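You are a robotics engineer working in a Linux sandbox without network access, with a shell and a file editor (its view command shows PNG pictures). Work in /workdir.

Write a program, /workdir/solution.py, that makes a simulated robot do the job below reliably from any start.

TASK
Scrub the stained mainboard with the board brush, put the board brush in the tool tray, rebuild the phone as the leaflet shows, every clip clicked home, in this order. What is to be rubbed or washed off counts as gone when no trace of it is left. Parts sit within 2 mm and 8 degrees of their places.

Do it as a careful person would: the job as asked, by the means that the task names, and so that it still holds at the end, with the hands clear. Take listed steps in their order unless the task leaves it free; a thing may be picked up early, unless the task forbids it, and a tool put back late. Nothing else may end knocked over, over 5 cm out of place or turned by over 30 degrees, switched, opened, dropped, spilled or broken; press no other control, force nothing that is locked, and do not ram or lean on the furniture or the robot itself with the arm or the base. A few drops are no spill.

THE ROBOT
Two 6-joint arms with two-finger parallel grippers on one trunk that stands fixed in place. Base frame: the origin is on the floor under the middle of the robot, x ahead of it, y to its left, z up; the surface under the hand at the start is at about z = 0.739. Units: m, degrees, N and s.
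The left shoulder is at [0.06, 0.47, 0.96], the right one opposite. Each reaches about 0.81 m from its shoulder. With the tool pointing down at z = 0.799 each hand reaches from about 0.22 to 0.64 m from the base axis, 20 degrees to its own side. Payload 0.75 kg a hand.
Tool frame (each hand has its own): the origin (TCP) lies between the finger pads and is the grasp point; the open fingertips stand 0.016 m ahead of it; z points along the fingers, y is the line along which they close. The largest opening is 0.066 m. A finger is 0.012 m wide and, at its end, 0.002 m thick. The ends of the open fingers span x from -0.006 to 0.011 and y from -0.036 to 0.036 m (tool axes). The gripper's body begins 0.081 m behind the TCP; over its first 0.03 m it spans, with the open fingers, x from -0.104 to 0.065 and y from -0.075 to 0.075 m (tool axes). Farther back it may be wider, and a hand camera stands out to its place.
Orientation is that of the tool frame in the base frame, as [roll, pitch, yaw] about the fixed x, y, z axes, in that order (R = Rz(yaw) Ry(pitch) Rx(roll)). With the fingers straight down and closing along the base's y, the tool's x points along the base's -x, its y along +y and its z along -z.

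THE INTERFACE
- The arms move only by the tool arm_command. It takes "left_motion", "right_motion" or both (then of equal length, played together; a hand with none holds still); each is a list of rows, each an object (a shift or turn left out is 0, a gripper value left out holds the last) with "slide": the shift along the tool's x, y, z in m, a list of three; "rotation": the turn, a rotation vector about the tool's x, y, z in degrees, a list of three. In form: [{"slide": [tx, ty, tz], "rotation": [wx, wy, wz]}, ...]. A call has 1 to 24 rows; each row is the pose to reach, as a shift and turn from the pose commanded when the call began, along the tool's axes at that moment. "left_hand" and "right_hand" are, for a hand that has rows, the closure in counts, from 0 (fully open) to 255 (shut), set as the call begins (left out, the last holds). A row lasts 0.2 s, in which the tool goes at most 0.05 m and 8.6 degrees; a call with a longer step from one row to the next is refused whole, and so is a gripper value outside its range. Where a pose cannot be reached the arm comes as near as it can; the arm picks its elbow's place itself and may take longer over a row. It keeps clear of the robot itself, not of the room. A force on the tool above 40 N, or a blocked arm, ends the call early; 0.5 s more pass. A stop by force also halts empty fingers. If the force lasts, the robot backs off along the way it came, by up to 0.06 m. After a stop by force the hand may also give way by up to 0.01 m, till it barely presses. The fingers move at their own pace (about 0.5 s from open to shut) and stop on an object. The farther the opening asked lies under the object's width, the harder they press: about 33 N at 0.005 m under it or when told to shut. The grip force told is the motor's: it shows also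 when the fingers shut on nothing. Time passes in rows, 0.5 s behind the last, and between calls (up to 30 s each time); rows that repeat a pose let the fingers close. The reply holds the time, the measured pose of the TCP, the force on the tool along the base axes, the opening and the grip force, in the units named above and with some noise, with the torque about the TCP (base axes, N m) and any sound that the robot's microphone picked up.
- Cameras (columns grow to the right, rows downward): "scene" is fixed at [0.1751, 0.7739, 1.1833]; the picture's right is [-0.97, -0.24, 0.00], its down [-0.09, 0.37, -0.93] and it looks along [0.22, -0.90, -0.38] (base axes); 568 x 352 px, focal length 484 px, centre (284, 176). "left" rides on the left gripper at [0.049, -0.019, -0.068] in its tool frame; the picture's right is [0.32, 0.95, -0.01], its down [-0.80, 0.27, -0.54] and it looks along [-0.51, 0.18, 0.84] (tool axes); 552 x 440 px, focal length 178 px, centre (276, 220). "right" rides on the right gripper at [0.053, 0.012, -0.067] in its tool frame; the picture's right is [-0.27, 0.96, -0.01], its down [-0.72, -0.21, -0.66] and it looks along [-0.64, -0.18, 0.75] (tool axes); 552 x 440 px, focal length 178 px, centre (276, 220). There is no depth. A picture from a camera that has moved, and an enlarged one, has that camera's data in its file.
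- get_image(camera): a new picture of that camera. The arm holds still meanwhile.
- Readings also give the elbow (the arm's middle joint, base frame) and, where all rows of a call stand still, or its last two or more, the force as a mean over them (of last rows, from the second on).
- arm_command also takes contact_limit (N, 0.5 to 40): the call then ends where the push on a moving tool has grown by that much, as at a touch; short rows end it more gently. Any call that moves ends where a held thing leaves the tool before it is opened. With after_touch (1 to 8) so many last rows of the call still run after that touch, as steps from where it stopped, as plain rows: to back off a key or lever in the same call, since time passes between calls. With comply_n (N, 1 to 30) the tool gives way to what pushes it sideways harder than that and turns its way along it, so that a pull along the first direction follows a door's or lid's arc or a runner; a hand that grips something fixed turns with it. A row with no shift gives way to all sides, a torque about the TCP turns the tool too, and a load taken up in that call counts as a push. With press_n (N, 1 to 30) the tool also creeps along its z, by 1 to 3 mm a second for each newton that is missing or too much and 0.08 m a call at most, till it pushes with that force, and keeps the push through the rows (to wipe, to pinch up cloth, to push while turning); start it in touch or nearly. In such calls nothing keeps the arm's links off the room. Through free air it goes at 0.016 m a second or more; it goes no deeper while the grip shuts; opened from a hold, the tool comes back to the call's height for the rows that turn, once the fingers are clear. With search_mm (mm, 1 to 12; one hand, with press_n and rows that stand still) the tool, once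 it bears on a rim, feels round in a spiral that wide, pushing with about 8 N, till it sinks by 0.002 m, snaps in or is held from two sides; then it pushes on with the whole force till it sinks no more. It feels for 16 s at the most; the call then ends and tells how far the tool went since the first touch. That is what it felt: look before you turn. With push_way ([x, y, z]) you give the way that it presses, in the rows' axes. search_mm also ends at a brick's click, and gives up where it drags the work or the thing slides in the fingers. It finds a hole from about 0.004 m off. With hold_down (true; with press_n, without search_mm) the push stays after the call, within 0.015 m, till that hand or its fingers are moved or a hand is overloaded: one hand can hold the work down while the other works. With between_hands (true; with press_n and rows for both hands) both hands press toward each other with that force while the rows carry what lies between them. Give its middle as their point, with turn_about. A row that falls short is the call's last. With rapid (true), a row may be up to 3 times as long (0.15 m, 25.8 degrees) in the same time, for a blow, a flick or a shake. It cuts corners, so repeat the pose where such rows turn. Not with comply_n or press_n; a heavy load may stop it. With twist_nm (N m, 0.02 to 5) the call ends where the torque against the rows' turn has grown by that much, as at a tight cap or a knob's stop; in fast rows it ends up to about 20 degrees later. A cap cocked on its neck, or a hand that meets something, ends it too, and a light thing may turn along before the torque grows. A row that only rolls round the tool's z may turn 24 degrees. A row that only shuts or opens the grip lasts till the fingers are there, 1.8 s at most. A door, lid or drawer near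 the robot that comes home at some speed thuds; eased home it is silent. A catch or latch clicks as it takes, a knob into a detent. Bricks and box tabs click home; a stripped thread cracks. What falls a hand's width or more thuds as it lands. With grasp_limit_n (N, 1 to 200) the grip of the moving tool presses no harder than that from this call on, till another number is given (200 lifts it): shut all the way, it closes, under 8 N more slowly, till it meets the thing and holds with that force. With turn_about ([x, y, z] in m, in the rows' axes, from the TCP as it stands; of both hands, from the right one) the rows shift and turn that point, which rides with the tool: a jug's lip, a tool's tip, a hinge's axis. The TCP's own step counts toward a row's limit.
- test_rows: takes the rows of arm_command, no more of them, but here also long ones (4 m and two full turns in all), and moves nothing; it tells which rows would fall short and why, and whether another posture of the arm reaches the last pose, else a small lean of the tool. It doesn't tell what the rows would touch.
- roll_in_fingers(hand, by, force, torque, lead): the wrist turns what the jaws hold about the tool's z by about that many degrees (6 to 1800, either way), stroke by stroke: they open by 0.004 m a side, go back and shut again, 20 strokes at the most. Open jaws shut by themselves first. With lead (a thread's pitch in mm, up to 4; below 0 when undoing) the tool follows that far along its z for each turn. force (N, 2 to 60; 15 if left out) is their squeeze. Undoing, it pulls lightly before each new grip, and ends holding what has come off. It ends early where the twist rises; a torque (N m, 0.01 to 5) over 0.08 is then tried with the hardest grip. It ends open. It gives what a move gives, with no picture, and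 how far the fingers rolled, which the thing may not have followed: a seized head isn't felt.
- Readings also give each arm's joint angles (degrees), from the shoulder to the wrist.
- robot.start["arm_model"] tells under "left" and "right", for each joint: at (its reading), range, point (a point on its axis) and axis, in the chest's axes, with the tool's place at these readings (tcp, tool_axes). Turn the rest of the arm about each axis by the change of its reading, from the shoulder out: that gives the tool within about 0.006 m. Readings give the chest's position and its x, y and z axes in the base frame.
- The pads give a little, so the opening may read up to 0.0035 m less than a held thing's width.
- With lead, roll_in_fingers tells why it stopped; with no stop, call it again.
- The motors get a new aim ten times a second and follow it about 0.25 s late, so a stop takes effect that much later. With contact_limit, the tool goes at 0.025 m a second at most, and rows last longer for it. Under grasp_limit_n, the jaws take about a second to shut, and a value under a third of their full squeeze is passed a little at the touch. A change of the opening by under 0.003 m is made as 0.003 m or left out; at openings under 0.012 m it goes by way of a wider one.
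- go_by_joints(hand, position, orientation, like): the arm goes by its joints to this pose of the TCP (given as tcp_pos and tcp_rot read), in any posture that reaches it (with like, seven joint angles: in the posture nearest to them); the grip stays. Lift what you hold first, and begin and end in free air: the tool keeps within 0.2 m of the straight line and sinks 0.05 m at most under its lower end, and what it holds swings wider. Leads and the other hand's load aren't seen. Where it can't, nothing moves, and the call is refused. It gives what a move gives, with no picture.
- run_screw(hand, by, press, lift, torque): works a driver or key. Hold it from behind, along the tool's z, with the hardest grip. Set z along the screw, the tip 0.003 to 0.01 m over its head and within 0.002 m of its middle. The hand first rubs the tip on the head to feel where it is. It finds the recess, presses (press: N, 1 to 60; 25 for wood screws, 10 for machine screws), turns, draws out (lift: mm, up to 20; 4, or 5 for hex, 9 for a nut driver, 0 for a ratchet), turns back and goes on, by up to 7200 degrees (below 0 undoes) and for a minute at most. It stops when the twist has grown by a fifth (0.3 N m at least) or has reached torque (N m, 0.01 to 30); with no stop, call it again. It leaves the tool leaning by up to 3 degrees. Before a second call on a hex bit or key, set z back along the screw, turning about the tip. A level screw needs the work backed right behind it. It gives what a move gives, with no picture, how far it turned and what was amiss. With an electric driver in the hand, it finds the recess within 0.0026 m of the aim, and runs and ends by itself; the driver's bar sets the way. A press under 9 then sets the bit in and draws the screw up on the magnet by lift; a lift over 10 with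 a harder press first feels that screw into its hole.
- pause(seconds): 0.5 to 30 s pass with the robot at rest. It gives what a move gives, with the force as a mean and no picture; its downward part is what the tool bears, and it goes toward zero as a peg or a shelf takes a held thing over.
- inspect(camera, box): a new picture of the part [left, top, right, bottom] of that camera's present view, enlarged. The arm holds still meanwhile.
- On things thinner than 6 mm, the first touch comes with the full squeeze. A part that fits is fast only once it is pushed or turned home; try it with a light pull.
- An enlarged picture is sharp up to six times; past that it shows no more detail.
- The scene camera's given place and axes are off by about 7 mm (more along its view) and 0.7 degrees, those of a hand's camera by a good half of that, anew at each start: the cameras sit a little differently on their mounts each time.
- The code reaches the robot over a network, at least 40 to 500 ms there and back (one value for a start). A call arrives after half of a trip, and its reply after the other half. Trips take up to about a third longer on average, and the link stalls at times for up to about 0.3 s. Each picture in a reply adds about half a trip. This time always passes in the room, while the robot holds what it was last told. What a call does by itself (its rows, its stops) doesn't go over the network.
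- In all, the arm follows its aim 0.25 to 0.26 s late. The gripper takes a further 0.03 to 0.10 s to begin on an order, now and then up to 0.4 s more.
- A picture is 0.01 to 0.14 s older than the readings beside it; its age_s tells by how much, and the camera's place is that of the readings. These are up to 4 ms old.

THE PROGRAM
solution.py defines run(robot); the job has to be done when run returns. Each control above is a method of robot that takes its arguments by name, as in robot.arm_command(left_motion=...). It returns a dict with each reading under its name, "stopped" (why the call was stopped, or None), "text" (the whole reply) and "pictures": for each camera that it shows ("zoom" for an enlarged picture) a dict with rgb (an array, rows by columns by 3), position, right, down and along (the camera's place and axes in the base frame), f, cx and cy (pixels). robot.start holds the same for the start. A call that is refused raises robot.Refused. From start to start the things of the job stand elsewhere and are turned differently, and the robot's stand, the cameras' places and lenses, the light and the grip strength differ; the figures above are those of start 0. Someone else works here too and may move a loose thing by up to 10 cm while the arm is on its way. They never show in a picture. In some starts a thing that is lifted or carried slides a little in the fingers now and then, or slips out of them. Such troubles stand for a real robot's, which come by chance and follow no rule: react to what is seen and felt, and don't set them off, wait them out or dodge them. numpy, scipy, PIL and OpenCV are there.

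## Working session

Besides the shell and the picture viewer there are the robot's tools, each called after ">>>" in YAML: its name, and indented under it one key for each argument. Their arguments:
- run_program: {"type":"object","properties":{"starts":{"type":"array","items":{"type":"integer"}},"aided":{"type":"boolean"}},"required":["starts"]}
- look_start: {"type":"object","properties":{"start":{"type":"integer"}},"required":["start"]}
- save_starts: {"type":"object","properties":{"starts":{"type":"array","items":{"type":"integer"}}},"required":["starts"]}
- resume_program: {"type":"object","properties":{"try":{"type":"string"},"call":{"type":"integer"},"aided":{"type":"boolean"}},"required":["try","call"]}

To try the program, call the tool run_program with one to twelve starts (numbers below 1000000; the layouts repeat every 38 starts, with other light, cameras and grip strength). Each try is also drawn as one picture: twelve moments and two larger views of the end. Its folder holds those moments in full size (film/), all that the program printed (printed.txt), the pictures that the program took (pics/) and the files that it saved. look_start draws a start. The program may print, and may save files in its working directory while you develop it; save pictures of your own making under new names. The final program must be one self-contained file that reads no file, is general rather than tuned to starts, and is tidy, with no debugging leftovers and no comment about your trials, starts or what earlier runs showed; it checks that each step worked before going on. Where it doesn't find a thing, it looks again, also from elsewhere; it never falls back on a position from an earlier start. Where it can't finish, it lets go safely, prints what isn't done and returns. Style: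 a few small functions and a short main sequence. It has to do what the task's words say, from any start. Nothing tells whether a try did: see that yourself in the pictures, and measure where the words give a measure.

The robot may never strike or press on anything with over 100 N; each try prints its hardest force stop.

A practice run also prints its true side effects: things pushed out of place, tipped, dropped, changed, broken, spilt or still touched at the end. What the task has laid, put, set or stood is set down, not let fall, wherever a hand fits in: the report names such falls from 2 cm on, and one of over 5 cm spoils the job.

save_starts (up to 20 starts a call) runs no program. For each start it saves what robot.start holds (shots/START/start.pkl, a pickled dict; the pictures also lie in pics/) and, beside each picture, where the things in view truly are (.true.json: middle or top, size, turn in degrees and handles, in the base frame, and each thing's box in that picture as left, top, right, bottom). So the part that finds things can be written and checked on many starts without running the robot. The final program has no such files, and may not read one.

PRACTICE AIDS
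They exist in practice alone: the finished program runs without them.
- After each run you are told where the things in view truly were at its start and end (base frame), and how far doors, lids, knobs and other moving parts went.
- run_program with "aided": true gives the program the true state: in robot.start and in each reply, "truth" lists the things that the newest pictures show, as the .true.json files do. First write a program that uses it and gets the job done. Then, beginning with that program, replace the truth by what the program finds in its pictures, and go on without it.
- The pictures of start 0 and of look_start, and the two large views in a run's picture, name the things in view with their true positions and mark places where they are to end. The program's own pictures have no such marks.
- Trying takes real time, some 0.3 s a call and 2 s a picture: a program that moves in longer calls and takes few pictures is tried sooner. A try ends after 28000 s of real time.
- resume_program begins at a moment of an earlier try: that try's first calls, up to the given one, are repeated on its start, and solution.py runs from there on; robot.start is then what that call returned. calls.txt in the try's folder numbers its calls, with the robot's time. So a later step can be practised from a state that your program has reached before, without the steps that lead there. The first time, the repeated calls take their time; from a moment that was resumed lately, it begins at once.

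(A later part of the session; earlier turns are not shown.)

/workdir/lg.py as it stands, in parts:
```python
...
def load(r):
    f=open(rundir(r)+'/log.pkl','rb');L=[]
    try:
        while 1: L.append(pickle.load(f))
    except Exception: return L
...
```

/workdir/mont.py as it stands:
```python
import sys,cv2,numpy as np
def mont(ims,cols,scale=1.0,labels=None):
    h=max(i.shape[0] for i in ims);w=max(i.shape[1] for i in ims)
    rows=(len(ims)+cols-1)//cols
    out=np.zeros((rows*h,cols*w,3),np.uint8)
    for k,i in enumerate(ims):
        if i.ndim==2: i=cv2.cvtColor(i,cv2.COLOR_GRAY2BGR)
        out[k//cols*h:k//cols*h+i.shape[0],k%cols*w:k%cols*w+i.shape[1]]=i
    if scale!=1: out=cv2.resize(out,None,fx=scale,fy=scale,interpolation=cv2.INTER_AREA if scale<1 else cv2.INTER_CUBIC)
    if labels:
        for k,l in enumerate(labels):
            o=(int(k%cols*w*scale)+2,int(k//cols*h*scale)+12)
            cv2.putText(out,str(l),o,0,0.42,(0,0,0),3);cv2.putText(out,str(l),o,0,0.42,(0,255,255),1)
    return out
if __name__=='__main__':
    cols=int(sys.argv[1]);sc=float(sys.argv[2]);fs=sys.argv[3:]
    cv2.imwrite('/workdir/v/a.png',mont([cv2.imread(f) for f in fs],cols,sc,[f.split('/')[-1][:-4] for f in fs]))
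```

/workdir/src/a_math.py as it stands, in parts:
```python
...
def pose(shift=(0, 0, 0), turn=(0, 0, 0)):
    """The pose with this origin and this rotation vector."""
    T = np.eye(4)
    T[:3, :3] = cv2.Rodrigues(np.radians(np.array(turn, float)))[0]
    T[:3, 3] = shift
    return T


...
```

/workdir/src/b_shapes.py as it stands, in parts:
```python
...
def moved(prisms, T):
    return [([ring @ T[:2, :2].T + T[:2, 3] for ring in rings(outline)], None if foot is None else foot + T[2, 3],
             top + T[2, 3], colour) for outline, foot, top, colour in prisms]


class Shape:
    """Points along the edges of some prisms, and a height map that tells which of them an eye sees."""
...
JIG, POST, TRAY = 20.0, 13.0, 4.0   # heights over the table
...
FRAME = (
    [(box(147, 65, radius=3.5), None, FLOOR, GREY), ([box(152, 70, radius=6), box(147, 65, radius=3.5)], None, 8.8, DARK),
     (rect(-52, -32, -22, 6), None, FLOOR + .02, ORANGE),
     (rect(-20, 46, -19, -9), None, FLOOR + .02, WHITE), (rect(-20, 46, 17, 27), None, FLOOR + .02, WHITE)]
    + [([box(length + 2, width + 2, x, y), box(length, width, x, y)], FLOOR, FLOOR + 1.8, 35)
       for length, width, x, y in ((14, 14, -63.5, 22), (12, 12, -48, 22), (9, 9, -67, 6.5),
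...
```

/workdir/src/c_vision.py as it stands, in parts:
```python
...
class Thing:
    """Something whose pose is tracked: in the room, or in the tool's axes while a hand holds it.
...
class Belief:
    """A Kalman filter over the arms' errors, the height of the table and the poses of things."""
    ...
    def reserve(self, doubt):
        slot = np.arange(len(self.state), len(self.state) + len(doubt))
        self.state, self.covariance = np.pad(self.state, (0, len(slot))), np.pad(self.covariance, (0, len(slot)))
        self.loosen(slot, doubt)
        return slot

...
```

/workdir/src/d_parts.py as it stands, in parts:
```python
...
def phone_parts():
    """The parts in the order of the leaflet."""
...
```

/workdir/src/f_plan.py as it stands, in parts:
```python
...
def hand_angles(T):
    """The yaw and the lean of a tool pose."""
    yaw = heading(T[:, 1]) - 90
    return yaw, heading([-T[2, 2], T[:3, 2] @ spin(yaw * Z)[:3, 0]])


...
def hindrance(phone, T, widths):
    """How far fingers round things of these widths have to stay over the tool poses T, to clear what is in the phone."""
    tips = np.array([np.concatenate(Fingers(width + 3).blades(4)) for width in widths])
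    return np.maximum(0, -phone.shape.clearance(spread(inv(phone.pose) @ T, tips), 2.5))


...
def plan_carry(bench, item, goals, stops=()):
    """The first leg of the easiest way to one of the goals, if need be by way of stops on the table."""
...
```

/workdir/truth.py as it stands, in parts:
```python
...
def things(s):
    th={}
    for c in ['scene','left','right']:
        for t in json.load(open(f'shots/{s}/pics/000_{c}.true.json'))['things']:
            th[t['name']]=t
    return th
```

```bash
cd /workdir && cat src/z_debug.py | head -150; cat lg.py; ls runs/037_start35 | head -40; ls runs/037_start35/pics | wc -l; df -h . | tail -1
```

```text
import pickle, time, re, os
np.set_printoptions(precision=2, suppress=True, linewidth=200)


def draw_fit(view, shape, T, T0=None, size=300, label=''):
    P = shape.edges(inv(T)[:3, 3])[0]
    C = apply(T, P); P = P[view.clear(C)]; C = apply(T, P)
    best = None
    for f, c, im in view.pictures:
        u = C[:, :2] / C[:, 2:] * f + c
        ok = ((u > 0) & (u < im.shape[1::-1])).all(1)
        if best is None or ok.sum() * f > best[0]: best = (ok.sum() * f, f, c, im, u[ok])
    _, f, c, im, u = best
    lo, hi = (u.min(0), u.max(0)) if len(u) else (np.zeros(2), np.array(im.shape[1::-1]))
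    w = min(max((hi - lo).max() * 1.15 + 40, 60), 552); k = size / w; o = (lo + hi) / 2 - w / 2
    out = cv2.warpAffine(np.uint8(255 * ((im[..., ::-1] - 12).clip(0, 255) / 255) ** .75), np.c_[np.eye(2) * k, -o * k], (size, size), flags=cv2.INTER_CUBIC)
    for TT, col, st in ((T0, (0, 0, 255), 4), (T, (0, 255, 0), 1)):
        if TT is None: continue
        C = apply(TT, P[::st])
        for x, y in np.round((C[:, :2] / C[:, 2:] * f + c - o) * k).astype(int):
            if 0 <= x < size and 0 <= y < size: out[y, x] = col
    cv2.putText(out, label, (2, 11), 0, .38, (0, 0, 0), 3); cv2.putText(out, label, (2, 11), 0, .38, (0, 255, 255), 1)
    return out


class DEBUG:
    n = 0; npic = 0; calls = 0; log = None; txt = None

    @classmethod
    def keep(c, *a):
        if c.log is None: c.log = open('log.pkl', 'wb')
        pickle.dump(a, c.log); c.log.flush()

    @classmethod
    def say(c, *a):
        if c.txt is None: c.txt = open('log.txt', 'w')
        print('[%d %ds]' % (c.calls, getattr(c, 'time', 0)), *a, file=c.txt, flush=True)

    @classmethod
    def picture(c, arm, p):
        c.npic += 1
        arm.view.ids = getattr(arm.view, 'ids', []) + [c.npic]
        c.keep('pic', c.npic, p['f'], p['cx'], p['cy'], cv2.imencode('.jpg', p['rgb'][..., ::-1], [cv2.IMWRITE_JPEG_QUALITY, 95])[1], arm.side, arm.q, arm.eye, arm.mount, arm.opening, arm.belief.table, arm.belief.state[arm.slot])

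    @classmethod
    def fit(c, arm, view, thing, T, S, move, quality, surprise):
        c.n += 1
        c.say('  fit', c.n, 'pic', c.npic, arm.side[0], thing.name, 'held' if thing.hand else '', 'q %.2f s %.1f' % (quality, surprise), move, 'sd', np.sqrt(np.diag(S)))
        im = draw_fit(view, thing.shape, T @ nudge(move), T, label='%d %s q%.2f s%.1f' % (c.n, thing.name, quality, surprise))
        c.keep('fit', c.n, thing.name, view.ids, view.screens, T, S, move, quality, surprise, cv2.imencode('.png', im)[1], arm.side, arm.q, bool(thing.hand))

    @classmethod
    def guess(c, thing, likeness, qualities, T):
        c.guesses = getattr(c, 'guesses', [])[-20:] + [(round(float(likeness), 2), np.array(qualities), round(tilt(T)), T[:3, 3])]

    @classmethod
    def scan(c, scan, arm):
        c.keep('scan', c.calls, arm.view.ids, arm.view.screens, arm.eye, scan.plane, scan.half)

    @classmethod
    def room(c, image, room):
        im = np.uint8((image[..., ::-1] - 12).clip(0, 255)); im[room == 0, 1] //= 2; im[room > 25, 0] = 255
        cv2.imwrite('room%d.png' % c.calls, im.transpose(1, 0, 2)[::-1, ::-1])

    @classmethod
    def tpose(c, n):
        t = c.truth[n]; return pose(np.r_[t['centre'][:2], t['foot_top_z'][0]] * 1000, t['yaw'] * Z)

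    @classmethod
    def rel(c, n):
        if n not in c.truth: return ()
        return np.round(as_vector(inv(c.tpose('phone frame')) @ c.tpose(n))[[0, 1, 2, 5]], 1), 'tilt', c.truth[n]['tilt']

    @classmethod
    def inspected(c, bench, item, point, height, score, T, sights):
        c.n += 1; t = c.truth.get(item.name)
        c.say('INSPECT', c.n, item.name, 'h%d' % height, 'score %.2f' % score, 'like', c.guesses[-1][0], np.round(T[:3, 3] - bench.belief.table * Z, 1), 'off %.0f' % norm((T[:3, 3] - point)[:2]), 'tilt %.0f yaw %.0f' % (tilt(T), heading(T[:, 0])),
              *(('true', np.round(np.array(t['centre'][:2]) * 1000), t['tilt'], t['yaw']) if t else ()))
        im = np.hstack([draw_fit(v, item.shape, inv(e) @ T, None, 150, '%d %s %.2f' % (c.n, item.name[:12], score)) for v, e in sights])
        c.keep('fit', c.n, item.name, [v.ids for v, e in sights], [v.screens for v, e in sights], [e for v, e in sights], point, T, score, 0, cv2.imencode('.png', np.vstack([im, 0 * im]))[1], bench.arm.side, bench.arm.q, 'inspect')

    @classmethod
    def move(c, arm):
        r = arm.reply
        c.keep('move', c.calls, arm.side, arm.command, arm.q, arm.force, arm.tool, r['time_s'], r[arm.side + '_moment'], arm.opening, arm.squeeze); c.time = r['time_s']
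        extra = [l for l in r['text'].split('\n') if not re.match(r'(time_s|left_|right_|chest|stops so far|left joints allow|right joints allow)', l) and l.strip()]
        if r['stopped'] or extra: c.say('  TEXT', extra)

    @classmethod
    def steer(c, arm, attempt, miss, n):
        if attempt == 0: c.trail = []
        u = spin(heading(arm.tip - SHOULDER[arm.side]) * Z)[:3, :3]
        e = np.r_[miss[:3 * n].reshape(-1, 3).mean(0) @ u, miss[3 * n:] @ u]
        c.trail.append((e, arm.q.copy(), arm.command.copy()))

    @classmethod
    def steered(c, arm):
        c.keep('steer', c.calls, c.trail)
        c.say('  steer', len(c.trail) - 1, 'from', c.trail[0][0], 'to', c.trail[-1][0], 'q', np.round(arm.q))

    @classmethod
    def wrap(c, robot):
        class W:
            start = robot.start; Refused = robot.Refused
            def __getattr__(s, name):
                def f(**k):
                    r = getattr(robot, name)(**k); c.calls += 1
                    if 'truth' in r: c.truth.update({t['name']: t for t in r['truth']})
                    return r
                return f
        c.truth = {t['name']: t for t in robot.start.get('truth', [])}
        return W()

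    @classmethod
    def checkpoint(c, state, label):
        def enc(o, seen):
            if type(o).__name__ == 'W': return ('robot',)
            if isinstance(o, Shape): return ('shape', o.prisms)
            if isinstance(o, View): return ('view', [(f, m, np.float16(i)) for f, m, i in o.pictures if f > 5000])
            if isinstance(o, (list, tuple)): return ('list' if isinstance(o, list) else 'tuple', [enc(x, seen) for x in o])
            if isinstance(o, dict): return ('dict', [(enc(k, seen), enc(x, seen)) for k, x in o.items() if k not in ('pictures', 'truth')])
            if type(o).__name__ in globals() and hasattr(o, '__dict__'):
                if id(o) in seen: return ('ref', id(o))
                seen.add(id(o)); return ('obj', id(o), type(o).__name__, enc(o.__dict__, seen))
            return ('val', o)
        pickle.dump((enc(state, set()), c.calls, c.n, c.npic, c.truth), open('ck%d.pkl' % c.calls, 'wb'))
        c.say('CHECKPOINT', label)

    @classmethod
    def restore(c, robot, path):
        objs = {}
        def dec(e):
            k = e[0]
            if k == 'robot': return robot
            if k == 'shape': return Shape(e[1])
            if k == 'view':
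                v = View(); v.pictures = [(f, m, np.float32(i)) for f, m, i in (e[1] if len(e) > 1 else [])]; return v
            if k in ('list', 'tuple'): return (list if k == 'list' else tuple)([dec(x) for x in e[1]])
            if k == 'dict': return {dec(a): dec(b) for a, b in e[1]}
            if k == 'ref': return objs[e[1]]
            if k == 'obj':
                o = objs[e[1]] = object.__new__(globals()[e[2]]); o.__dict__.update(dec(e[3])); return o
            return e[1]
        e, c.calls, c.n, c.npic, c.truth = pickle.load(open(path, 'rb'))
        return dec(e)
"""python3 lg.py RUN fits a b | pics a b | pic list"""
import sys,pickle,glob,cv2,numpy as np
from mont import mont
def rundir(r): return sorted(glob.glob('/workdir/runs/'+(r if '_' in r else '%03d_*'%int(r))))[0]
def load(r):
    f=open(rundir(r)+'/log.pkl','rb');L=[]
    try:
        while 1: L.append(pickle.load(f))
    except Exception: return L
def ids(a):
    o=[]
    for s in a.split(','):
        p=list(map(int,s.split('-')));o+=range(p[0],p[-1]+1)
    return o
if __name__=='__main__':
    L=load(sys.argv[1]);I=ids(sys.argv[3]);sc=float(sys.argv[4]) if len(sys.argv)>4 else 1
    if sys.argv[2]=='fits':
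        ims=[cv2.imdecode(l[10],1) for l in L if l[0]=='fit' and l[1] in I];out=mont(ims,min(len(ims),int(1600/300/sc)),sc)
    else:
        P=[l for l in L if l[0]=='pic' and l[1] in I];out=mont([np.uint8(255*(cv2.imdecode(l[5],1)/255)**.8) for l in P],min(len(P),int(1700/552/sc)),sc,[l[1] for l in P])
    cv2.imwrite('/workdir/v/a.png',out)
calls.txt
ck1193.pkl
ck1293.pkl
ck1446.pkl
ck1554.pkl
ck1656.pkl
ck170.pkl
ck1776.pkl
ck1970.pkl
ck2098.pkl
ck2211.pkl
ck270.pkl
ck325.pkl
ck465.pkl
ck608.pkl
ck797.pkl
ck890.pkl
ck997.pkl
film
film.png
log.pkl
log.txt
pics
printed.txt
room1013.png
room1215.png
room1315.png
room1356.png
room1465.png
room170.png
room627.png
solution.py
1380
/dev/vda        252G  6.9G   75G   9% /
```

```bash
cd /workdir && grep -n 'hover\| fit ' runs/037_start35/log.txt | sed 's/ sd .*//; s/  */ /g' | awk -F'[][]' '{split($2,a," "); if ((a[1]>690&&a[1]<=797)||(a[1]>1730&&a[1]<=1776)) print}' | cut -c1-140; sed -n '1815,1830p' runs/037_start35/calls.txt | cut -c1-150
```

```text
204:[691 1014s] fit 119 pic 249 r phone frame q 0.51 s 1.4 [ 0.23 0.21 0.07 0.02 -0.08 -0.02]
205:[695 1018s] fit 120 pic 251 r earpiece held q 0.77 s 0.2 [ 0.01 -0.03 -0.02 -0.2 0.11 -0.12]
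206:[695 1018s] fit 121 pic 251 r phone frame q 0.61 s 0.9 [ 0.01 -0.24 -0.04 -0.04 0.03 -0. ]
208:[732 1055s] fit 122 pic 253 r earpiece held q 0.86 s 0.6 [-0.03 0.02 0.11 0.07 -0.74 -0.07]
209:[732 1055s] fit 123 pic 253 r phone frame q 0.60 s 1.8 [-0.23 -0.22 -0.23 -0.06 0.03 0.01]
210:[732 1055s] hover [-0.5 0.21 4.75 0.19 -0.44 -0.1 ] [-0.2 -1.4 -1.4]
212:[752 1074s] fit 124 pic 255 r earpiece held q 0.88 s 0.9 [-0.05 0.02 0.16 0.01 -1.14 0.01]
213:[752 1074s] fit 125 pic 255 r phone frame q 0.60 s 3.0 [ 0.19 0.23 -0.44 0.01 -0. 0.01]
214:[752 1074s] hover [-0.09 0.24 5.68 0.06 -1.86 -0.04] [ 4.6 5.1 -5.4]
215:[757 1081s] fit 126 pic 256 r phone frame q 0.64 s 1.8 [-0.15 0.02 0.28 0.04 0. 0.04]
216:[758 1081s] fit 127 pic 257 r earpiece q 0.53 s 3.4 [ 0.96 1.09 2.66 0.9 -7.97 1.59]
217:[761 1085s] fit 128 pic 258 r phone frame q 0.57 s 0.9 [ 0.1 -0.03 0.09 -0.01 -0.01 -0.06]
218:[762 1085s] fit 129 pic 259 r earpiece q 0.56 s 2.9 [ 0.6 -0.9 -1.63 -0.49 -1.83 -0.01]
220:[766 1091s] fit 130 pic 261 r phone frame q 0.74 s 2.2 [-0.49 0.57 0.46 0.05 -0.07 0.03]
221:[770 1095s] fit 131 pic 263 r phone frame q 0.61 s 1.9 [ 0.24 0.11 -0.27 0.03 0.04 -0. ]
225:[792 1124s] fit 132 pic 264 r phone frame q 0.73 s 2.1 [-0.56 0.83 0.12 -0.04 -0.07 0.14]
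226:[793 1124s] fit 133 pic 265 r earpiece q 0.59 s 2.9 [ 3. 0.03 2.07 2.11 -1.31 -0.15]
227:[796 1129s] fit 134 pic 266 r phone frame q 0.65 s 1.0 [-0.38 0.01 -0.02 -0.03 0.01 0. ]
228:[797 1129s] fit 135 pic 267 r earpiece q 0.77 s 3.5 [-0.98 -0.44 -1.94 -2.56 -1.07 0.78]
542:[1736 2365s] fit 337 pic 544 r board shield held q 0.83 s 0.3 [ 0.01 -0.06 -0.06 0.09 0.11 0.03]
543:[1736 2365s] fit 338 pic 544 r phone frame q 0.49 s 1.5 [ 0.26 -0.17 0.04 0.01 -0.01 -0.19]
544:[1736 2365s] hover [-0.15 -0.28 4.76 0.57 0.6 0.04] [ 3.4 3.2 -4.2]
545:[1741 2373s] fit 339 pic 545 r phone frame q 0.53 s 3.0 [ 0.05 -0.11 -0.24 -0.16 -0. 0.14]
546:[1742 2373s] fit 340 pic 546 r board shield q 0.87 s 0.7 [-0.23 -0.29 1.07 -0.87 -0.16 -0.11]
547:[1745 2377s] fit 341 pic 547 r phone frame q 0.48 s 2.5 [-0.04 -0.18 0.37 0.05 -0.1 -0.09]
548:[1746 2377s] fit 342 pic 548 r board shield q 0.82 s 2.7 [ 0.18 0.13 0.29 0.5 0.04 -0.27]
550:[1750 2387s] fit 343 pic 550 r phone frame q 0.47 s 3.8 [ 0.05 0.58 -0.19 -0.17 0.09 0.21]
551:[1754 2390s] fit 344 pic 552 r phone frame q 0.48 s 3.1 [ 0.19 0.26 -0.53 0.15 -0.06 -0.03]
557:[1771 2413s] fit 345 pic 553 r phone frame q 0.56 s 1.0 [-0.41 0.06 0.2 -0.01 -0.01 0.04]
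558:[1772 2413s] fit 346 pic 554 r board shield q 0.90 s 2.9 [-0.83 0.12 0.57 1.62 -0.59 -5.53]
559:[1775 2419s] fit 347 pic 555 r phone frame q 0.53 s 2.4 [ 0.12 0.11 -0.35 0.03 0.07 -0.08]
560:[1776 2419s] fit 348 pic 556 r board shield q 0.91 s 1.5 [-0.06 0.15 0.06 -0.32 0.05 -0.01]
1815 2476.9 s pause
1816 2477.2 s inspect
1817 2477.6 s inspect
1818 2480.2 s arm_command
1819 2481.5 s pause
1820 2481.8 s inspect
1821 2482.3 s inspect
1822 2484.6 s arm_command
1823 2485.9 s pause
1824 2486.3 s inspect
1825 2486.7 s inspect
1826 2488.0 s arm_command
1827 2489.1 s arm_command
1828 2490.1 s arm_command
1829 2491.1 s arm_command
1830 2491.3 s inspect
```

```bash
cd /workdir && grep -n ' fit ' runs/037_start35/log.txt | sed 's/ sd .*//; s/  */ /g' | awk -F'[][]' '{split($2,a," "); if ((a[1]>1815&&a[1]<=1835)) print}' | cut -c1-100; python3 lg.py 037_start35 pics 255,257,259,548,556,569 0.95
```

```text
577:[1817 2475s] fit 358 pic 569 r phone frame q 0.41 s 2.4 [-0.52 -0.86 0.58 -0.08 -0.14 -0.36]
578:[1821 2480s] fit 359 pic 571 r phone frame q 0.51 s 1.8 [-0.04 0.4 -0.06 0.06 0.06 0.02]
579:[1825 2484s] fit 360 pic 573 r fingerprint sensor held q 0.79 s 0.4 [-0.27 -0.32 0.34 -0.09 0.24
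580:[1825 2484s] fit 361 pic 573 r phone frame q 0.39 s 3.1 [ 0.11 0.31 -0.15 -0.14 -0.06 0.3 ]
583:[1831 2491s] fit 362 pic 575 r fingerprint sensor held q 0.78 s 0.2 [-0.11 -0.13 0.14 -0.12 0.11
584:[1831 2491s] fit 363 pic 575 r phone frame q 0.41 s 4.2 [-0.86 0.44 0.19 -0.05 -0.05 -0.03]
```

View /workdir/v/a.png

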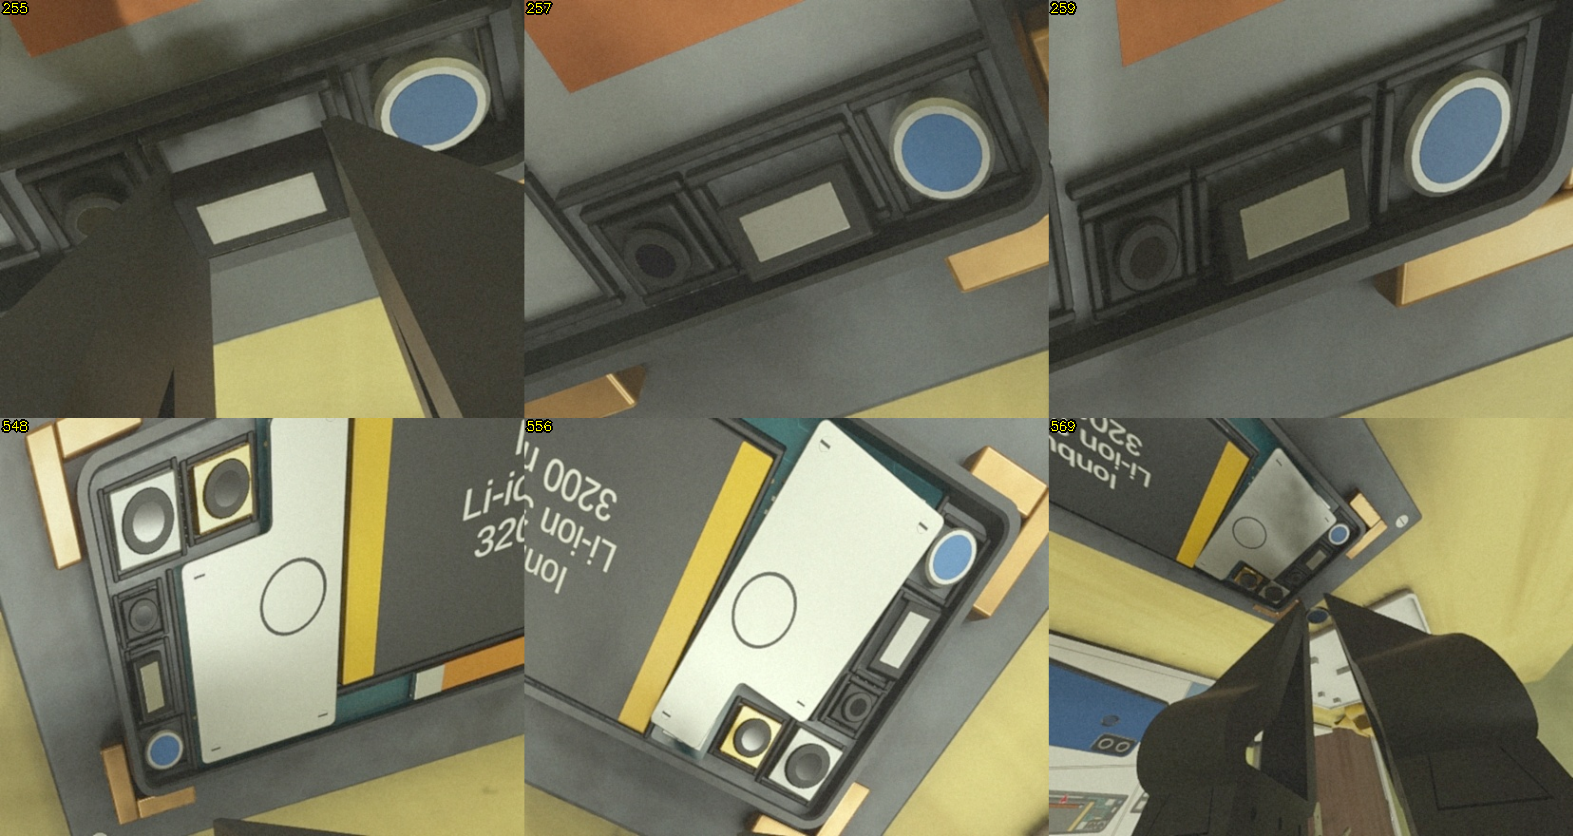

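```bash
cd /workdir
cat > t16.py <<'E'
import sys,numpy as np
from lg import load
np.set_printoptions(precision=1,suppress=True,linewidth=200)
run=sys.argv[1]
L=[l for l in load(run) if l[0]=='move']
for a in sys.argv[2:]:
    a,b=map(int,a.split('-'))
    for l in L:
        if a<=l[1]<=b:
            T=l[6];print(l[1],'%.1f'%l[7],l[2][0],T[:3,3]+T[:3,:3]@[3.2,0,17],l[5],'open %.1f sq %.0f'%(l[9],l[10]))
    print()
E
python3 t16.py 037_start6 2112-2133; python3 t16.py 037_start2 2364-2369 2391-2398; grep -h 'left the tool' -B1 runs/037_start36/log.txt | grep -v TROUBLE| cut -c1-100; for s in 2 6 35 36; do grep 'hover\|misfit' runs/037_start$s/log.txt | grep -B1 misfit | grep -A1 hover | grep -v '^--' | sed 's/\[ */[/g; s/  */ /g' | awk '/hover/{h=$6} /misfit/{printf "%s:%s ", $4, h}'; echo; done
```

```text
2113 3110.5 l [303.2  40.1 738.8] [ 1.2 -1.2  6.7] open 31.8 sq 13
2115 3113.2 l [303.7  39.  758.3] [ 0.9 -0.7 -6.9] open 31.8 sq 13
2118 3120.8 l [479.8 128.7 786.8] [-10.1   9.6   1.7] open 31.8 sq 13
2119 3122.5 l [493.8 136.6 788.8] [-10.2   8.1   0.6] open 31.8 sq 13
2123 3127.7 l [505.9  78.6 792.7] [-17.   13.6   0.8] open 31.8 sq 13
2127 3132.1 l [474.3  88.5 768.7] [ 1.6 -1.7  2.1] open 31.8 sq 12
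2131 3136.6 l [476.   86.  767.7] [-0.9 -0.5 -0.3] open 6.4 sq 0
2132 3138.2 l [476.5  86.3 767.8] [-0.6  0.6  0. ] open 12.0 sq 0
2133 3140.3 l [481.8  82.4 814.8] [ 2.6 -2.6 -5.5] open 12.0 sq 0

2364 3009.2 r [347.6 -79.2 739. ] [-4.5 -5.1  5.5] open 39.3 sq 0
2366 3011.9 r [348.8 -79.9 738.8] [-4.  -5.3  6.8] open 31.7 sq 16
2368 3014.1 r [349.2 -79.5 749.4] [1.1 1.8 0.5] open 5.6 sq 0
2369 3015.6 r [349.8 -79.2 749.3] [ 1.3  0.7 -0.7] open 11.9 sq 0

2392 3052.4 r [349.1 -70.  740.3] [1.  1.3 5.8] open 31.7 sq 16
2394 3054.7 r [349.2 -68.8 761.8] [-0.2  1.2 -5.4] open 31.7 sq 16
2397 3061.3 r [ 425.5 -130.9  787.8] [1.9 0.3 0.2] open 3.3 sq 0
2398 3062.8 r [ 424.1 -131.5  787.7] [-3.4 -1.9  0.2] open 9.9 sq 0

[284 338s]   fit 38 pic 136 l board brush held q 0.61 s 1.8 [-0.7   1.25 -2.08 -0.8  -0.2   0.99] sd
[285 341s]   TEXT ['stopped in row 4 (left hand): the held thing left the tool; the commanded pose i
--
[1405 1526s]   fit 269 pic 452 l flat battery held q 0.86 s 1.8 [-0.15 -0.31  0.54  0.3   0.13  0.09
[1406 1530s]   TEXT ['stopped in row 6 (left hand): the held thing left the tool; the commanded pose
--
[1745 1876s] opening 31.9 of 32.4, rose 18.5
[1746 1881s]   TEXT ['stopped in row 17 (right hand): the held thing left the tool; the commanded po
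selfie:5.2 earpiece:3.12 wide:3. main:5.53 main:5.36 stained:6.47 loudspeaker:6.19 charging:8.4 flat:7.31 link:7.9 
earpiece:5.82 wide:3.27 main:5.88 stained:6.92 loudspeaker:7.44 charging:6.67 flat:6.6 link:4.86 
selfie:3.08 coin:8.89 earpiece:5.68 wide:2.64 main:5.05 stained:6.66 loudspeaker:6.6 charging:7.12 flat:7.47 link:5.5 board:4.76 fingerprint:10.61 fingerprint:2.68 back:5.32 
coin:6.33 earpiece:3.49 wide:3.13 main:5.88 stained:6.55 loudspeaker:7.03 charging:8.14 flat:6.43 link:6.48 board:5.15 
```

```bash
cd /workdir && for s in 2 6 35 36; do grep 'fit.*selfie' runs/037_start$s/log.txt | sed 's/  */ /g' | awk '{h=($10=="held"); printf "%s%s:%s ", h?"h":"", $4, h?$12:$11}'; echo; done; grep -h 'INSPECT.*coin' runs/037_start{2,6,35,36}/log.txt | sed 's/  */ /g' | cut -c1-130 | awk '$8>0.8' | head -24
```

```text
46:0.60 47:0.58 48:0.52 49:0.54 h50:0.46 h51:0.51 h54:0.55 h56:0.37 h57:0.65 h59:0.44 h60:0.80 h62:0.39 h63:0.85 h65:0.32 h66:0.50 69:0.41 71:0.37 selfie:0.33 75:0.54 77:0.41 selfie:0.94 
43:0.76 44:0.70 45:0.63 46:0.60 h47:0.49 h48:0.51 h51:0.36 h52:0.48 h54:0.31 h55:0.47 h57:0.36 h58:0.42 60:0.60 61:0.58 62:0.41 63:0.36 h64:0.27 h65:0.33 h66:0.39 68:0.60 69:0.71 70:0.56 71:0.57 h72:0.50 h73:0.53 h76:0.39 h77:0.42 
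46:0.70 47:0.64 48:0.56 49:0.54 h50:0.40 h51:0.50 h54:0.35 h55:0.34 57:0.76 58:0.74 59:0.58 60:0.49 h61:0.46 h62:0.51 h65:0.64 h67:0.65 70:0.56 72:0.42 selfie:1.53 76:0.66 78:0.65 selfie:3.73 
49:0.77 50:0.74 51:0.59 52:0.52 h53:0.41 h54:0.46 h57:0.32 h58:0.39 60:0.73 61:0.58 62:0.48 63:0.47 h64:0.28 h65:0.32 h66:0.43 68:0.76 69:0.73 70:0.44 71:0.38 h72:0.32 h73:0.40 h74:0.43 
[548 707s] INSPECT 78 coin motor h280 score 1.15 like 0.87 [484.6 -25.9 1.9] off 1 tilt 15 yaw -0 true [480. -28.] 0 76.0
[554 725s] INSPECT 79 coin motor h51 score 1.10 like 0.85 [487.5 -26.2 0.5] off 2 tilt 10 yaw 2 true [480. -28.] 0 76.0
[560 743s] INSPECT 80 coin motor h280 score 1.40 like 0.66 [404.1 -17. 16.9] off 5 tilt 169 yaw 26 true [480. -28.] 0 76.0
[566 753s] INSPECT 81 coin motor h51 score 1.25 like 0.66 [404.8 -17. 15.8] off 0 tilt 146 yaw 18 true [480. -28.] 0 76.0
[599 797s] INSPECT 86 coin motor h51 score 1.27 like 0.66 [405.4 -16.6 16. ] off 1 tilt 149 yaw 32 true [480. -28.] 0 76.0
[619 828s] INSPECT 88 coin motor h51 score 1.24 like 0.65 [404.8 -17.3 16.3] off 3 tilt 144 yaw 39 true [480. -28.] 0 76.0
[507 771s] INSPECT 78 coin motor h280 score 0.99 like 0.79 [504.6 230.4 -9.7] off 8 tilt 159 yaw 2 true [491. 222.] 0 103.0
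[513 782s] INSPECT 79 coin motor h280 score 1.50 like 0.68 [425.4 205.7 14.4] off 6 tilt 169 yaw -169 true [491. 222.] 0 103.0
[519 793s] INSPECT 80 coin motor h51 score 1.27 like 0.62 [425.3 202.6 15.8] off 3 tilt 163 yaw -164 true [491. 222.] 0 103.0
[554 851s] INSPECT 86 coin motor h51 score 0.77 like 0.53 [295.3 202.4 -3.2] off 5 tilt 97 yaw 165 true [491. 222.] 0 103.0
[567 868s] INSPECT 87 coin motor h280 score 1.05 like 0.56 [258. 154.2 2.6] off 3 tilt 19 yaw 2 true [491. 222.] 0 103.0
[573 889s] INSPECT 88 coin motor h280 score 1.04 like 0.47 [320.9 272.8 2.6] off 3 tilt 4 yaw -4 true [491. 222.] 0 103.0
[579 902s] INSPECT 89 coin motor h280 score 1.09 like 0.61 [360.1 320.6 5.6] off 27 tilt 69 yaw 113 true [491. 222.] 0 103.0
[592 926s] INSPECT 90 coin motor h280 score 1.08 like 0.57 [256.6 155.4 5.4] off 1 tilt 17 yaw 1 true [491. 222.] 0 103.0
[598 947s] INSPECT 91 coin motor h280 score 0.92 like 0.52 [367.2 319.9 8.1] off 30 tilt 104 yaw -65 true [491. 222.] 0 103.0
[604 961s] INSPECT 92 coin motor h280 score 0.92 like 0.6 [211.6 216. -0.1] off 4 tilt 100 yaw -77 true [491. 222.] 0 103.0
[697 1074s] INSPECT 93 coin motor h280 score 1.10 like 0.58 [299.5 3.3 -2.1] off 10 tilt 40 yaw 157 true [491. 222.] 0 103.0
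[706 1091s] INSPECT 94 coin motor h280 score 1.06 like 0.49 [320.7 272.6 2.5] off 4 tilt 5 yaw -4 true [491. 222.] 0 103.0
[712 1105s] INSPECT 95 coin motor h280 score 0.99 like 0.8 [503.3 230.9 -11.5] off 9 tilt 18 yaw 4 true [491. 222.] 0 103.0
[718 1115s] INSPECT 96 coin motor h280 score 1.06 like 0.57 [258.2 154.2 2.8] off 2 tilt 18 yaw 2 true [491. 222.] 0 103.0
[724 1137s] INSPECT 97 coin motor h280 score 0.81 like 0.55 [736.7 60.5 40. ] off 13 tilt 142 yaw -90 true [491. 222.] 0 103.0
[730 1149s] INSPECT 98 coin motor h280 score 1.09 like 0.6 [359.8 321.6 5.9] off 32 tilt 70 yaw 113 true [491. 222.] 0 103.0
[736 1164s] INSPECT 99 coin motor h280 score 1.20 like 0.58 [664.4 219.8 32.4] off 12 tilt 59 yaw 79 true [491. 222.] 0 103.0
[742 1175s] INSPECT 100 coin motor h51 score 1.22 like 0.54 [675.4 219.7 30.4] off 8 tilt 47 yaw 90 true [491. 222.] 0 103.0
```

```bash
cd /workdir && python3 lg.py 037_start2 fits 50,54,56,57,60,63,69,71,79,81 1
```

```text
(no output)
```

View /workdir/v/a.png

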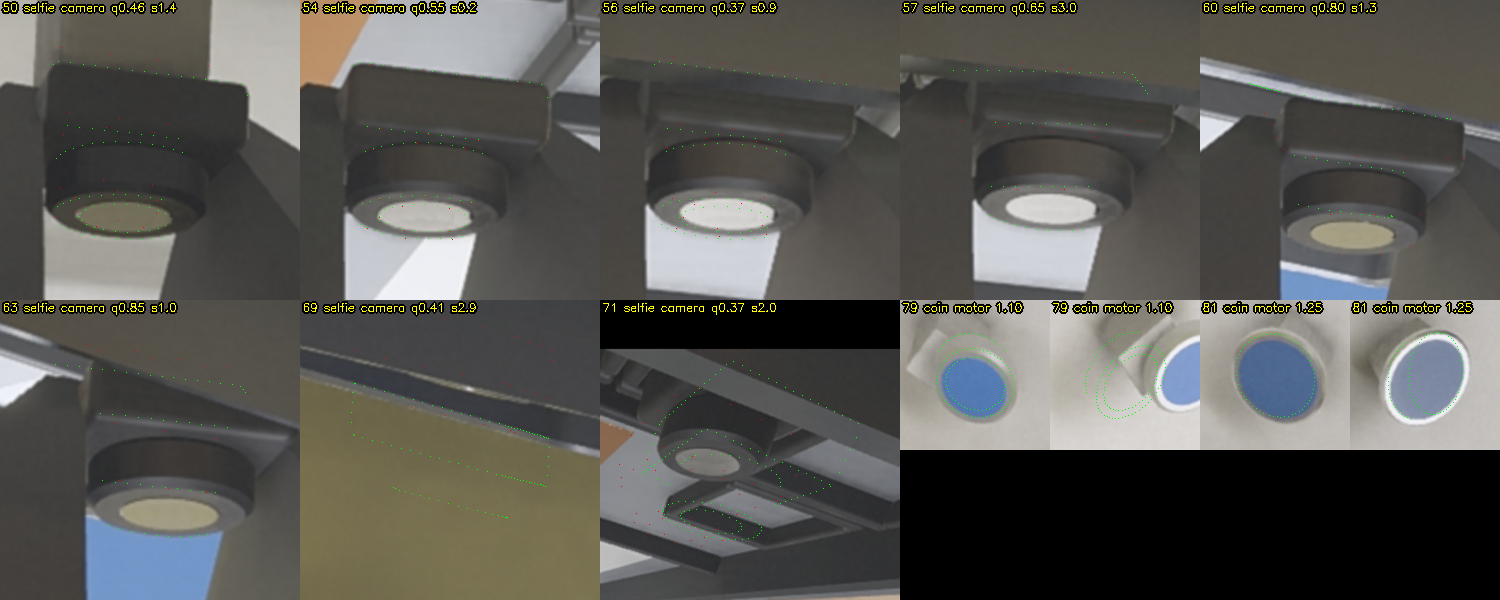

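```bash
cd /workdir && cat off.py | head -40; cat truth.py | head -20; cat > f3.py <<'E'
import sys
from off import *
from truth import things
def fake(s):
    th=things(s);b=object.__new__(Bench);b.belief=Belief(th['phone frame']['foot_top_z'][0]*1000-JIG);b.arms=[];b.arm=None
    tp=lambda n:pose(np.r_[th[n]['centre'][:2],th[n]['foot_top_z'][0]]*1000,th[n]['yaw']*Z)
    for side in ('left','right'):
        a=object.__new__(Arm);a.side=side;a.belief=b.belief;a.slot=b.belief.reserve(b.belief.ARM_DOUBT);a.fence=-470;a.load=None;b.arms.append(a)
    b.phone=Thing('phone frame',Shape(FRAME));b.phone.pose=tp('phone frame');b.parts=phone_parts()
    for p in b.parts:
        p.pose=tp(p.name) if p.name in th else None;p.clutter=lambda x:0
    return b
if __name__=='__main__':
    P=phone_parts();shapes=[Shape(FRAME)]
    for p in P: shapes.append(Shape(shapes[-1].prisms+moved(p.shape.prisms,p.seats[0])))
    for k in map(int,sys.argv[1].split(',')):
        out=[]
        for s in range(38):
            b=fake(s);p=b.parts[k];b.phone.shape=shapes[k]
            if p.pose is None: continue
            c=plan_carry(b,p,[b.phone.pose@x for x in p.seats])
            out.append('%d:--'%s if c.arm is None else '%d:%s%d/%.0f/h%.0f'%(s,c.arm.side[0],round(hand_angles(c.end)[1]),c.cost,hindrance(b.phone,c.end[None],[c.width])[0]))
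        print(P[k].name,*out,flush=True)
E
time python3 f3.py 1,2,10
```

```text
"""offline helpers: rebuild views from a run's log"""
from solution import *
import lg
def views(run):
    L=lg.load(run);P={l[1]:l for l in L if l[0]=='pic'};Fs={l[1]:l for l in L if l[0]=='fit'}
    return L,P,Fs
def mkview(P,ids,screens=()):
    v=View()
    for i in ids: p=P[i];v.add(dict(f=p[2],cx=p[3],cy=p[4],rgb=cv2.imdecode(p[5],1)[...,::-1]))
    v.screens=list(screens);v.ids=ids;return v
import glob
def bench(run):
    """the bench after the survey, with its scans' pictures, and the truth"""
    L,P,Fs=views(run);sc=[l for l in L if l[0]=='scans'][0]
    b=DEBUG.restore(None,sorted(glob.glob(lg.rundir(run)+'/ck*.pkl'),key=lambda f:int(f.split('ck')[-1][:-4]))[0])[0]
    return b,P,sc[1],sc[2]
def eye_of(b,p):
    A=[a for a in b.arms if a.side==p[6]][0];return A.pose_at(p[7])@A.mount
def true_pose(b,truth,n):
    def tp(t): return pose(np.r_[(t.get('centre') or t['top'])[:2],t['foot_top_z'][0] if 'foot_top_z' in t else t['top'][2]-.004]*1000,t['yaw']*Z)
    return level(b.phone.pose)@inv(tp(truth['phone frame']))@tp(truth[n])
import json,collections,numpy as np
def things(s):
    th={}
    for c in ['scene','left','right']:
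        for t in json.load(open(f'shots/{s}/pics/000_{c}.true.json'))['things']:
            th[t['name']]=t
    return thTraceback (most recent call last):
  File "/workdir/f3.py", line 19, in <module>
    b=fake(s);p=b.parts[k];b.phone.shape=shapes[k]
  File "/workdir/f3.py", line 5, in fake
    th=things(s);b=object.__new__(Bench);b.belief=Belief(th['phone frame']['foot_top_z'][0]*1000-JIG);b.arms=[];b.arm=None
                                                         ~~^^^^^^^^^^^^^^^
KeyError: 'phone frame'

real	0m1.178s
user	0m1.141s
sys	0m0.181s
```

```bash
cd /workdir && python3 -c "
from truth import things
for s in range(38):
    t=things(s)
    if 'phone frame' not in t: print(s,[k for k in t if 'jig' in k or 'phone' in k])
print([ (k,v) for k,v in things(2).items() if 'jig' in k or 'phone' in k])
"
```

```text
15 []
20 []
23 []
30 []
[('phone frame', {'name': 'phone frame', 'centre': [0.453, -0.208, 0.765], 'size': [0.152, 0.07, 0.009], 'yaw': -54.0, 'tilt': 0, 'foot_top_z': [0.76, 0.769], 'box': [255, 123, 340, 209]}), ('phone jig', {'name': 'phone jig', 'centre': [0.453, -0.208, 0.753], 'size': [0.194, 0.11, 0.026], 'yaw': -54.0, 'tilt': 0, 'foot_top_z': [0.74, 0.767], 'box': [239, 100, 356, 218]})]
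```

```bash
cd /workdir && sed -i 's/for s in range(38):/for s in sorted(set(range(38))-{15,20,23,30}):/' f3.py && time python3 f3.py 0,1,2,9,10,11,12,13
```

```text
selfie camera 8:l10/0/h1 17:l-25/2/h1 24:l20/1/h1 25:l15/1/h1
coin motor 8:l25/2/h2 13:r40/4/h2 24:l25/2/h2 25:l25/2/h2
earpiece 0:l35/4/h3 9:l10/2/h3 11:l10/2/h3 13:l35/5/h5 35:r-40/6/h3
link ribbon 0:r0/2/h4 1:r5/2/h4 2:r0/2/h4 3:r10/3/h4 4:r25/3/h4 5:r-10/5/h4 6:r-25/4/h4 7:r0/2/h4 8:r10/3/h4 9:r0/2/h4 10:r5/2/h4 11:r10/2/h4 12:r-25/4/h4 13:r0/2/h4 14:r10/3/h4 16:r25/3/h4 17:r-20/3/h4 18:r5/2/h4 19:-- 21:r10/2/h4 22:r0/2/h4 24:r0/2/h4 25:r20/3/h4 26:r0/2/h4 27:r0/2/h4 28:r10/2/h4 29:r15/3/h4 31:r-35/5/h4 32:r20/3/h4 33:-- 34:r0/2/h4 35:r-5/2/h4 36:r25/3/h4 37:r0/2/h4
board shield 0:r0/2/h4 1:r-20/3/h4 2:r0/7/h5 3:r30/10/h6 4:r50/15/h6 5:r15/2/h4 6:-- 7:r5/2/h4 8:r-35/10/h6 9:r15/2/h4 10:r15/3/h4 11:r-30/4/h4 12:r-35/8/h4 13:r10/4/h4 14:r-20/3/h4 16:-- 17:r50/13/h6 18:-- 19:-- 21:r-30/10/h6 22:r-5/2/h4 24:r10/2/h4 25:r45/12/h6 26:r0/2/h4 27:r10/2/h4 28:r-30/9/h6 29:r35/10/h6 31:-- 32:r45/12/h6 33:-- 34:r0/2/h4 35:r-5/2/h4 36:r45/14/h6 37:r5/2/h4
fingerprint sensor 0:l25/1/h2 1:l20/1/h2 2:r5/0/h2 3:l35/3/h2 4:l25/2/h2 5:l30/2/h2 6:l5/0/h2 7:r30/2/h2 8:l15/1/h2 9:l20/1/h2 11:l15/1/h2 13:r30/2/h2 17:l15/1/h2 18:r20/1/h2 19:l10/1/h2 21:r35/2/h2 22:r25/2/h2 24:r25/1/h2 25:l15/1/h2 26:r15/1/h2 27:l20/1/h2 28:l25/2/h2 29:r45/5/h2 31:l15/1/h2 32:l10/1/h2 33:l15/1/h2 35:r15/1/h2 36:l0/0/h2 37:r30/2/h2
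back cover 0:r-10/2/h2 1:r-25/3/h3 2:r-10/1/h2 3:r30/5/h3 4:-- 5:r15/3/h2 6:-- 7:r10/2/h3 8:r-30/8/h3 9:r-10/9/h3 10:r25/3/h2 11:r-40/4/h2 12:r50/8/h2 13:r15/2/h1 14:-- 16:-- 17:-- 18:-- 19:r30/3/h2 21:-- 22:r-10/1/h2 24:r10/1/h3 25:-- 26:r-10/2/h2 27:r10/2/h3 28:r25/8/h3 29:-- 31:-- 32:r45/5/h3 33:-- 34:r5/2/h3 35:r-10/2/h2 36:-- 37:r10/2/h3
camera bezel 0:r10/1/h2 1:r-30/2/h2 2:r0/0/h1 3:r30/2/h1 4:-- 5:r20/1/h1 6:-- 7:r-15/1/h1 8:r50/6/h1 9:r25/2/h1 10:r-30/2/h2 11:r-40/7/h2 12:-- 13:r10/1/h2 14:r30/3/h1 16:-- 17:-- 18:-- 19:r30/3/h1 21:r-40/4/h1 22:r5/0/h2 24:r20/1/h2 25:-- 26:r0/0/h1 27:r-15/1/h1 28:r-35/3/h1 29:r35/3/h2 31:-- 32:r45/4/h2 33:-- 34:r10/1/h2 35:r0/0/h2 36:-- 37:r10/1/h1
real	0m8.585s
user	0m8.379s
sys	0m0.384s
```

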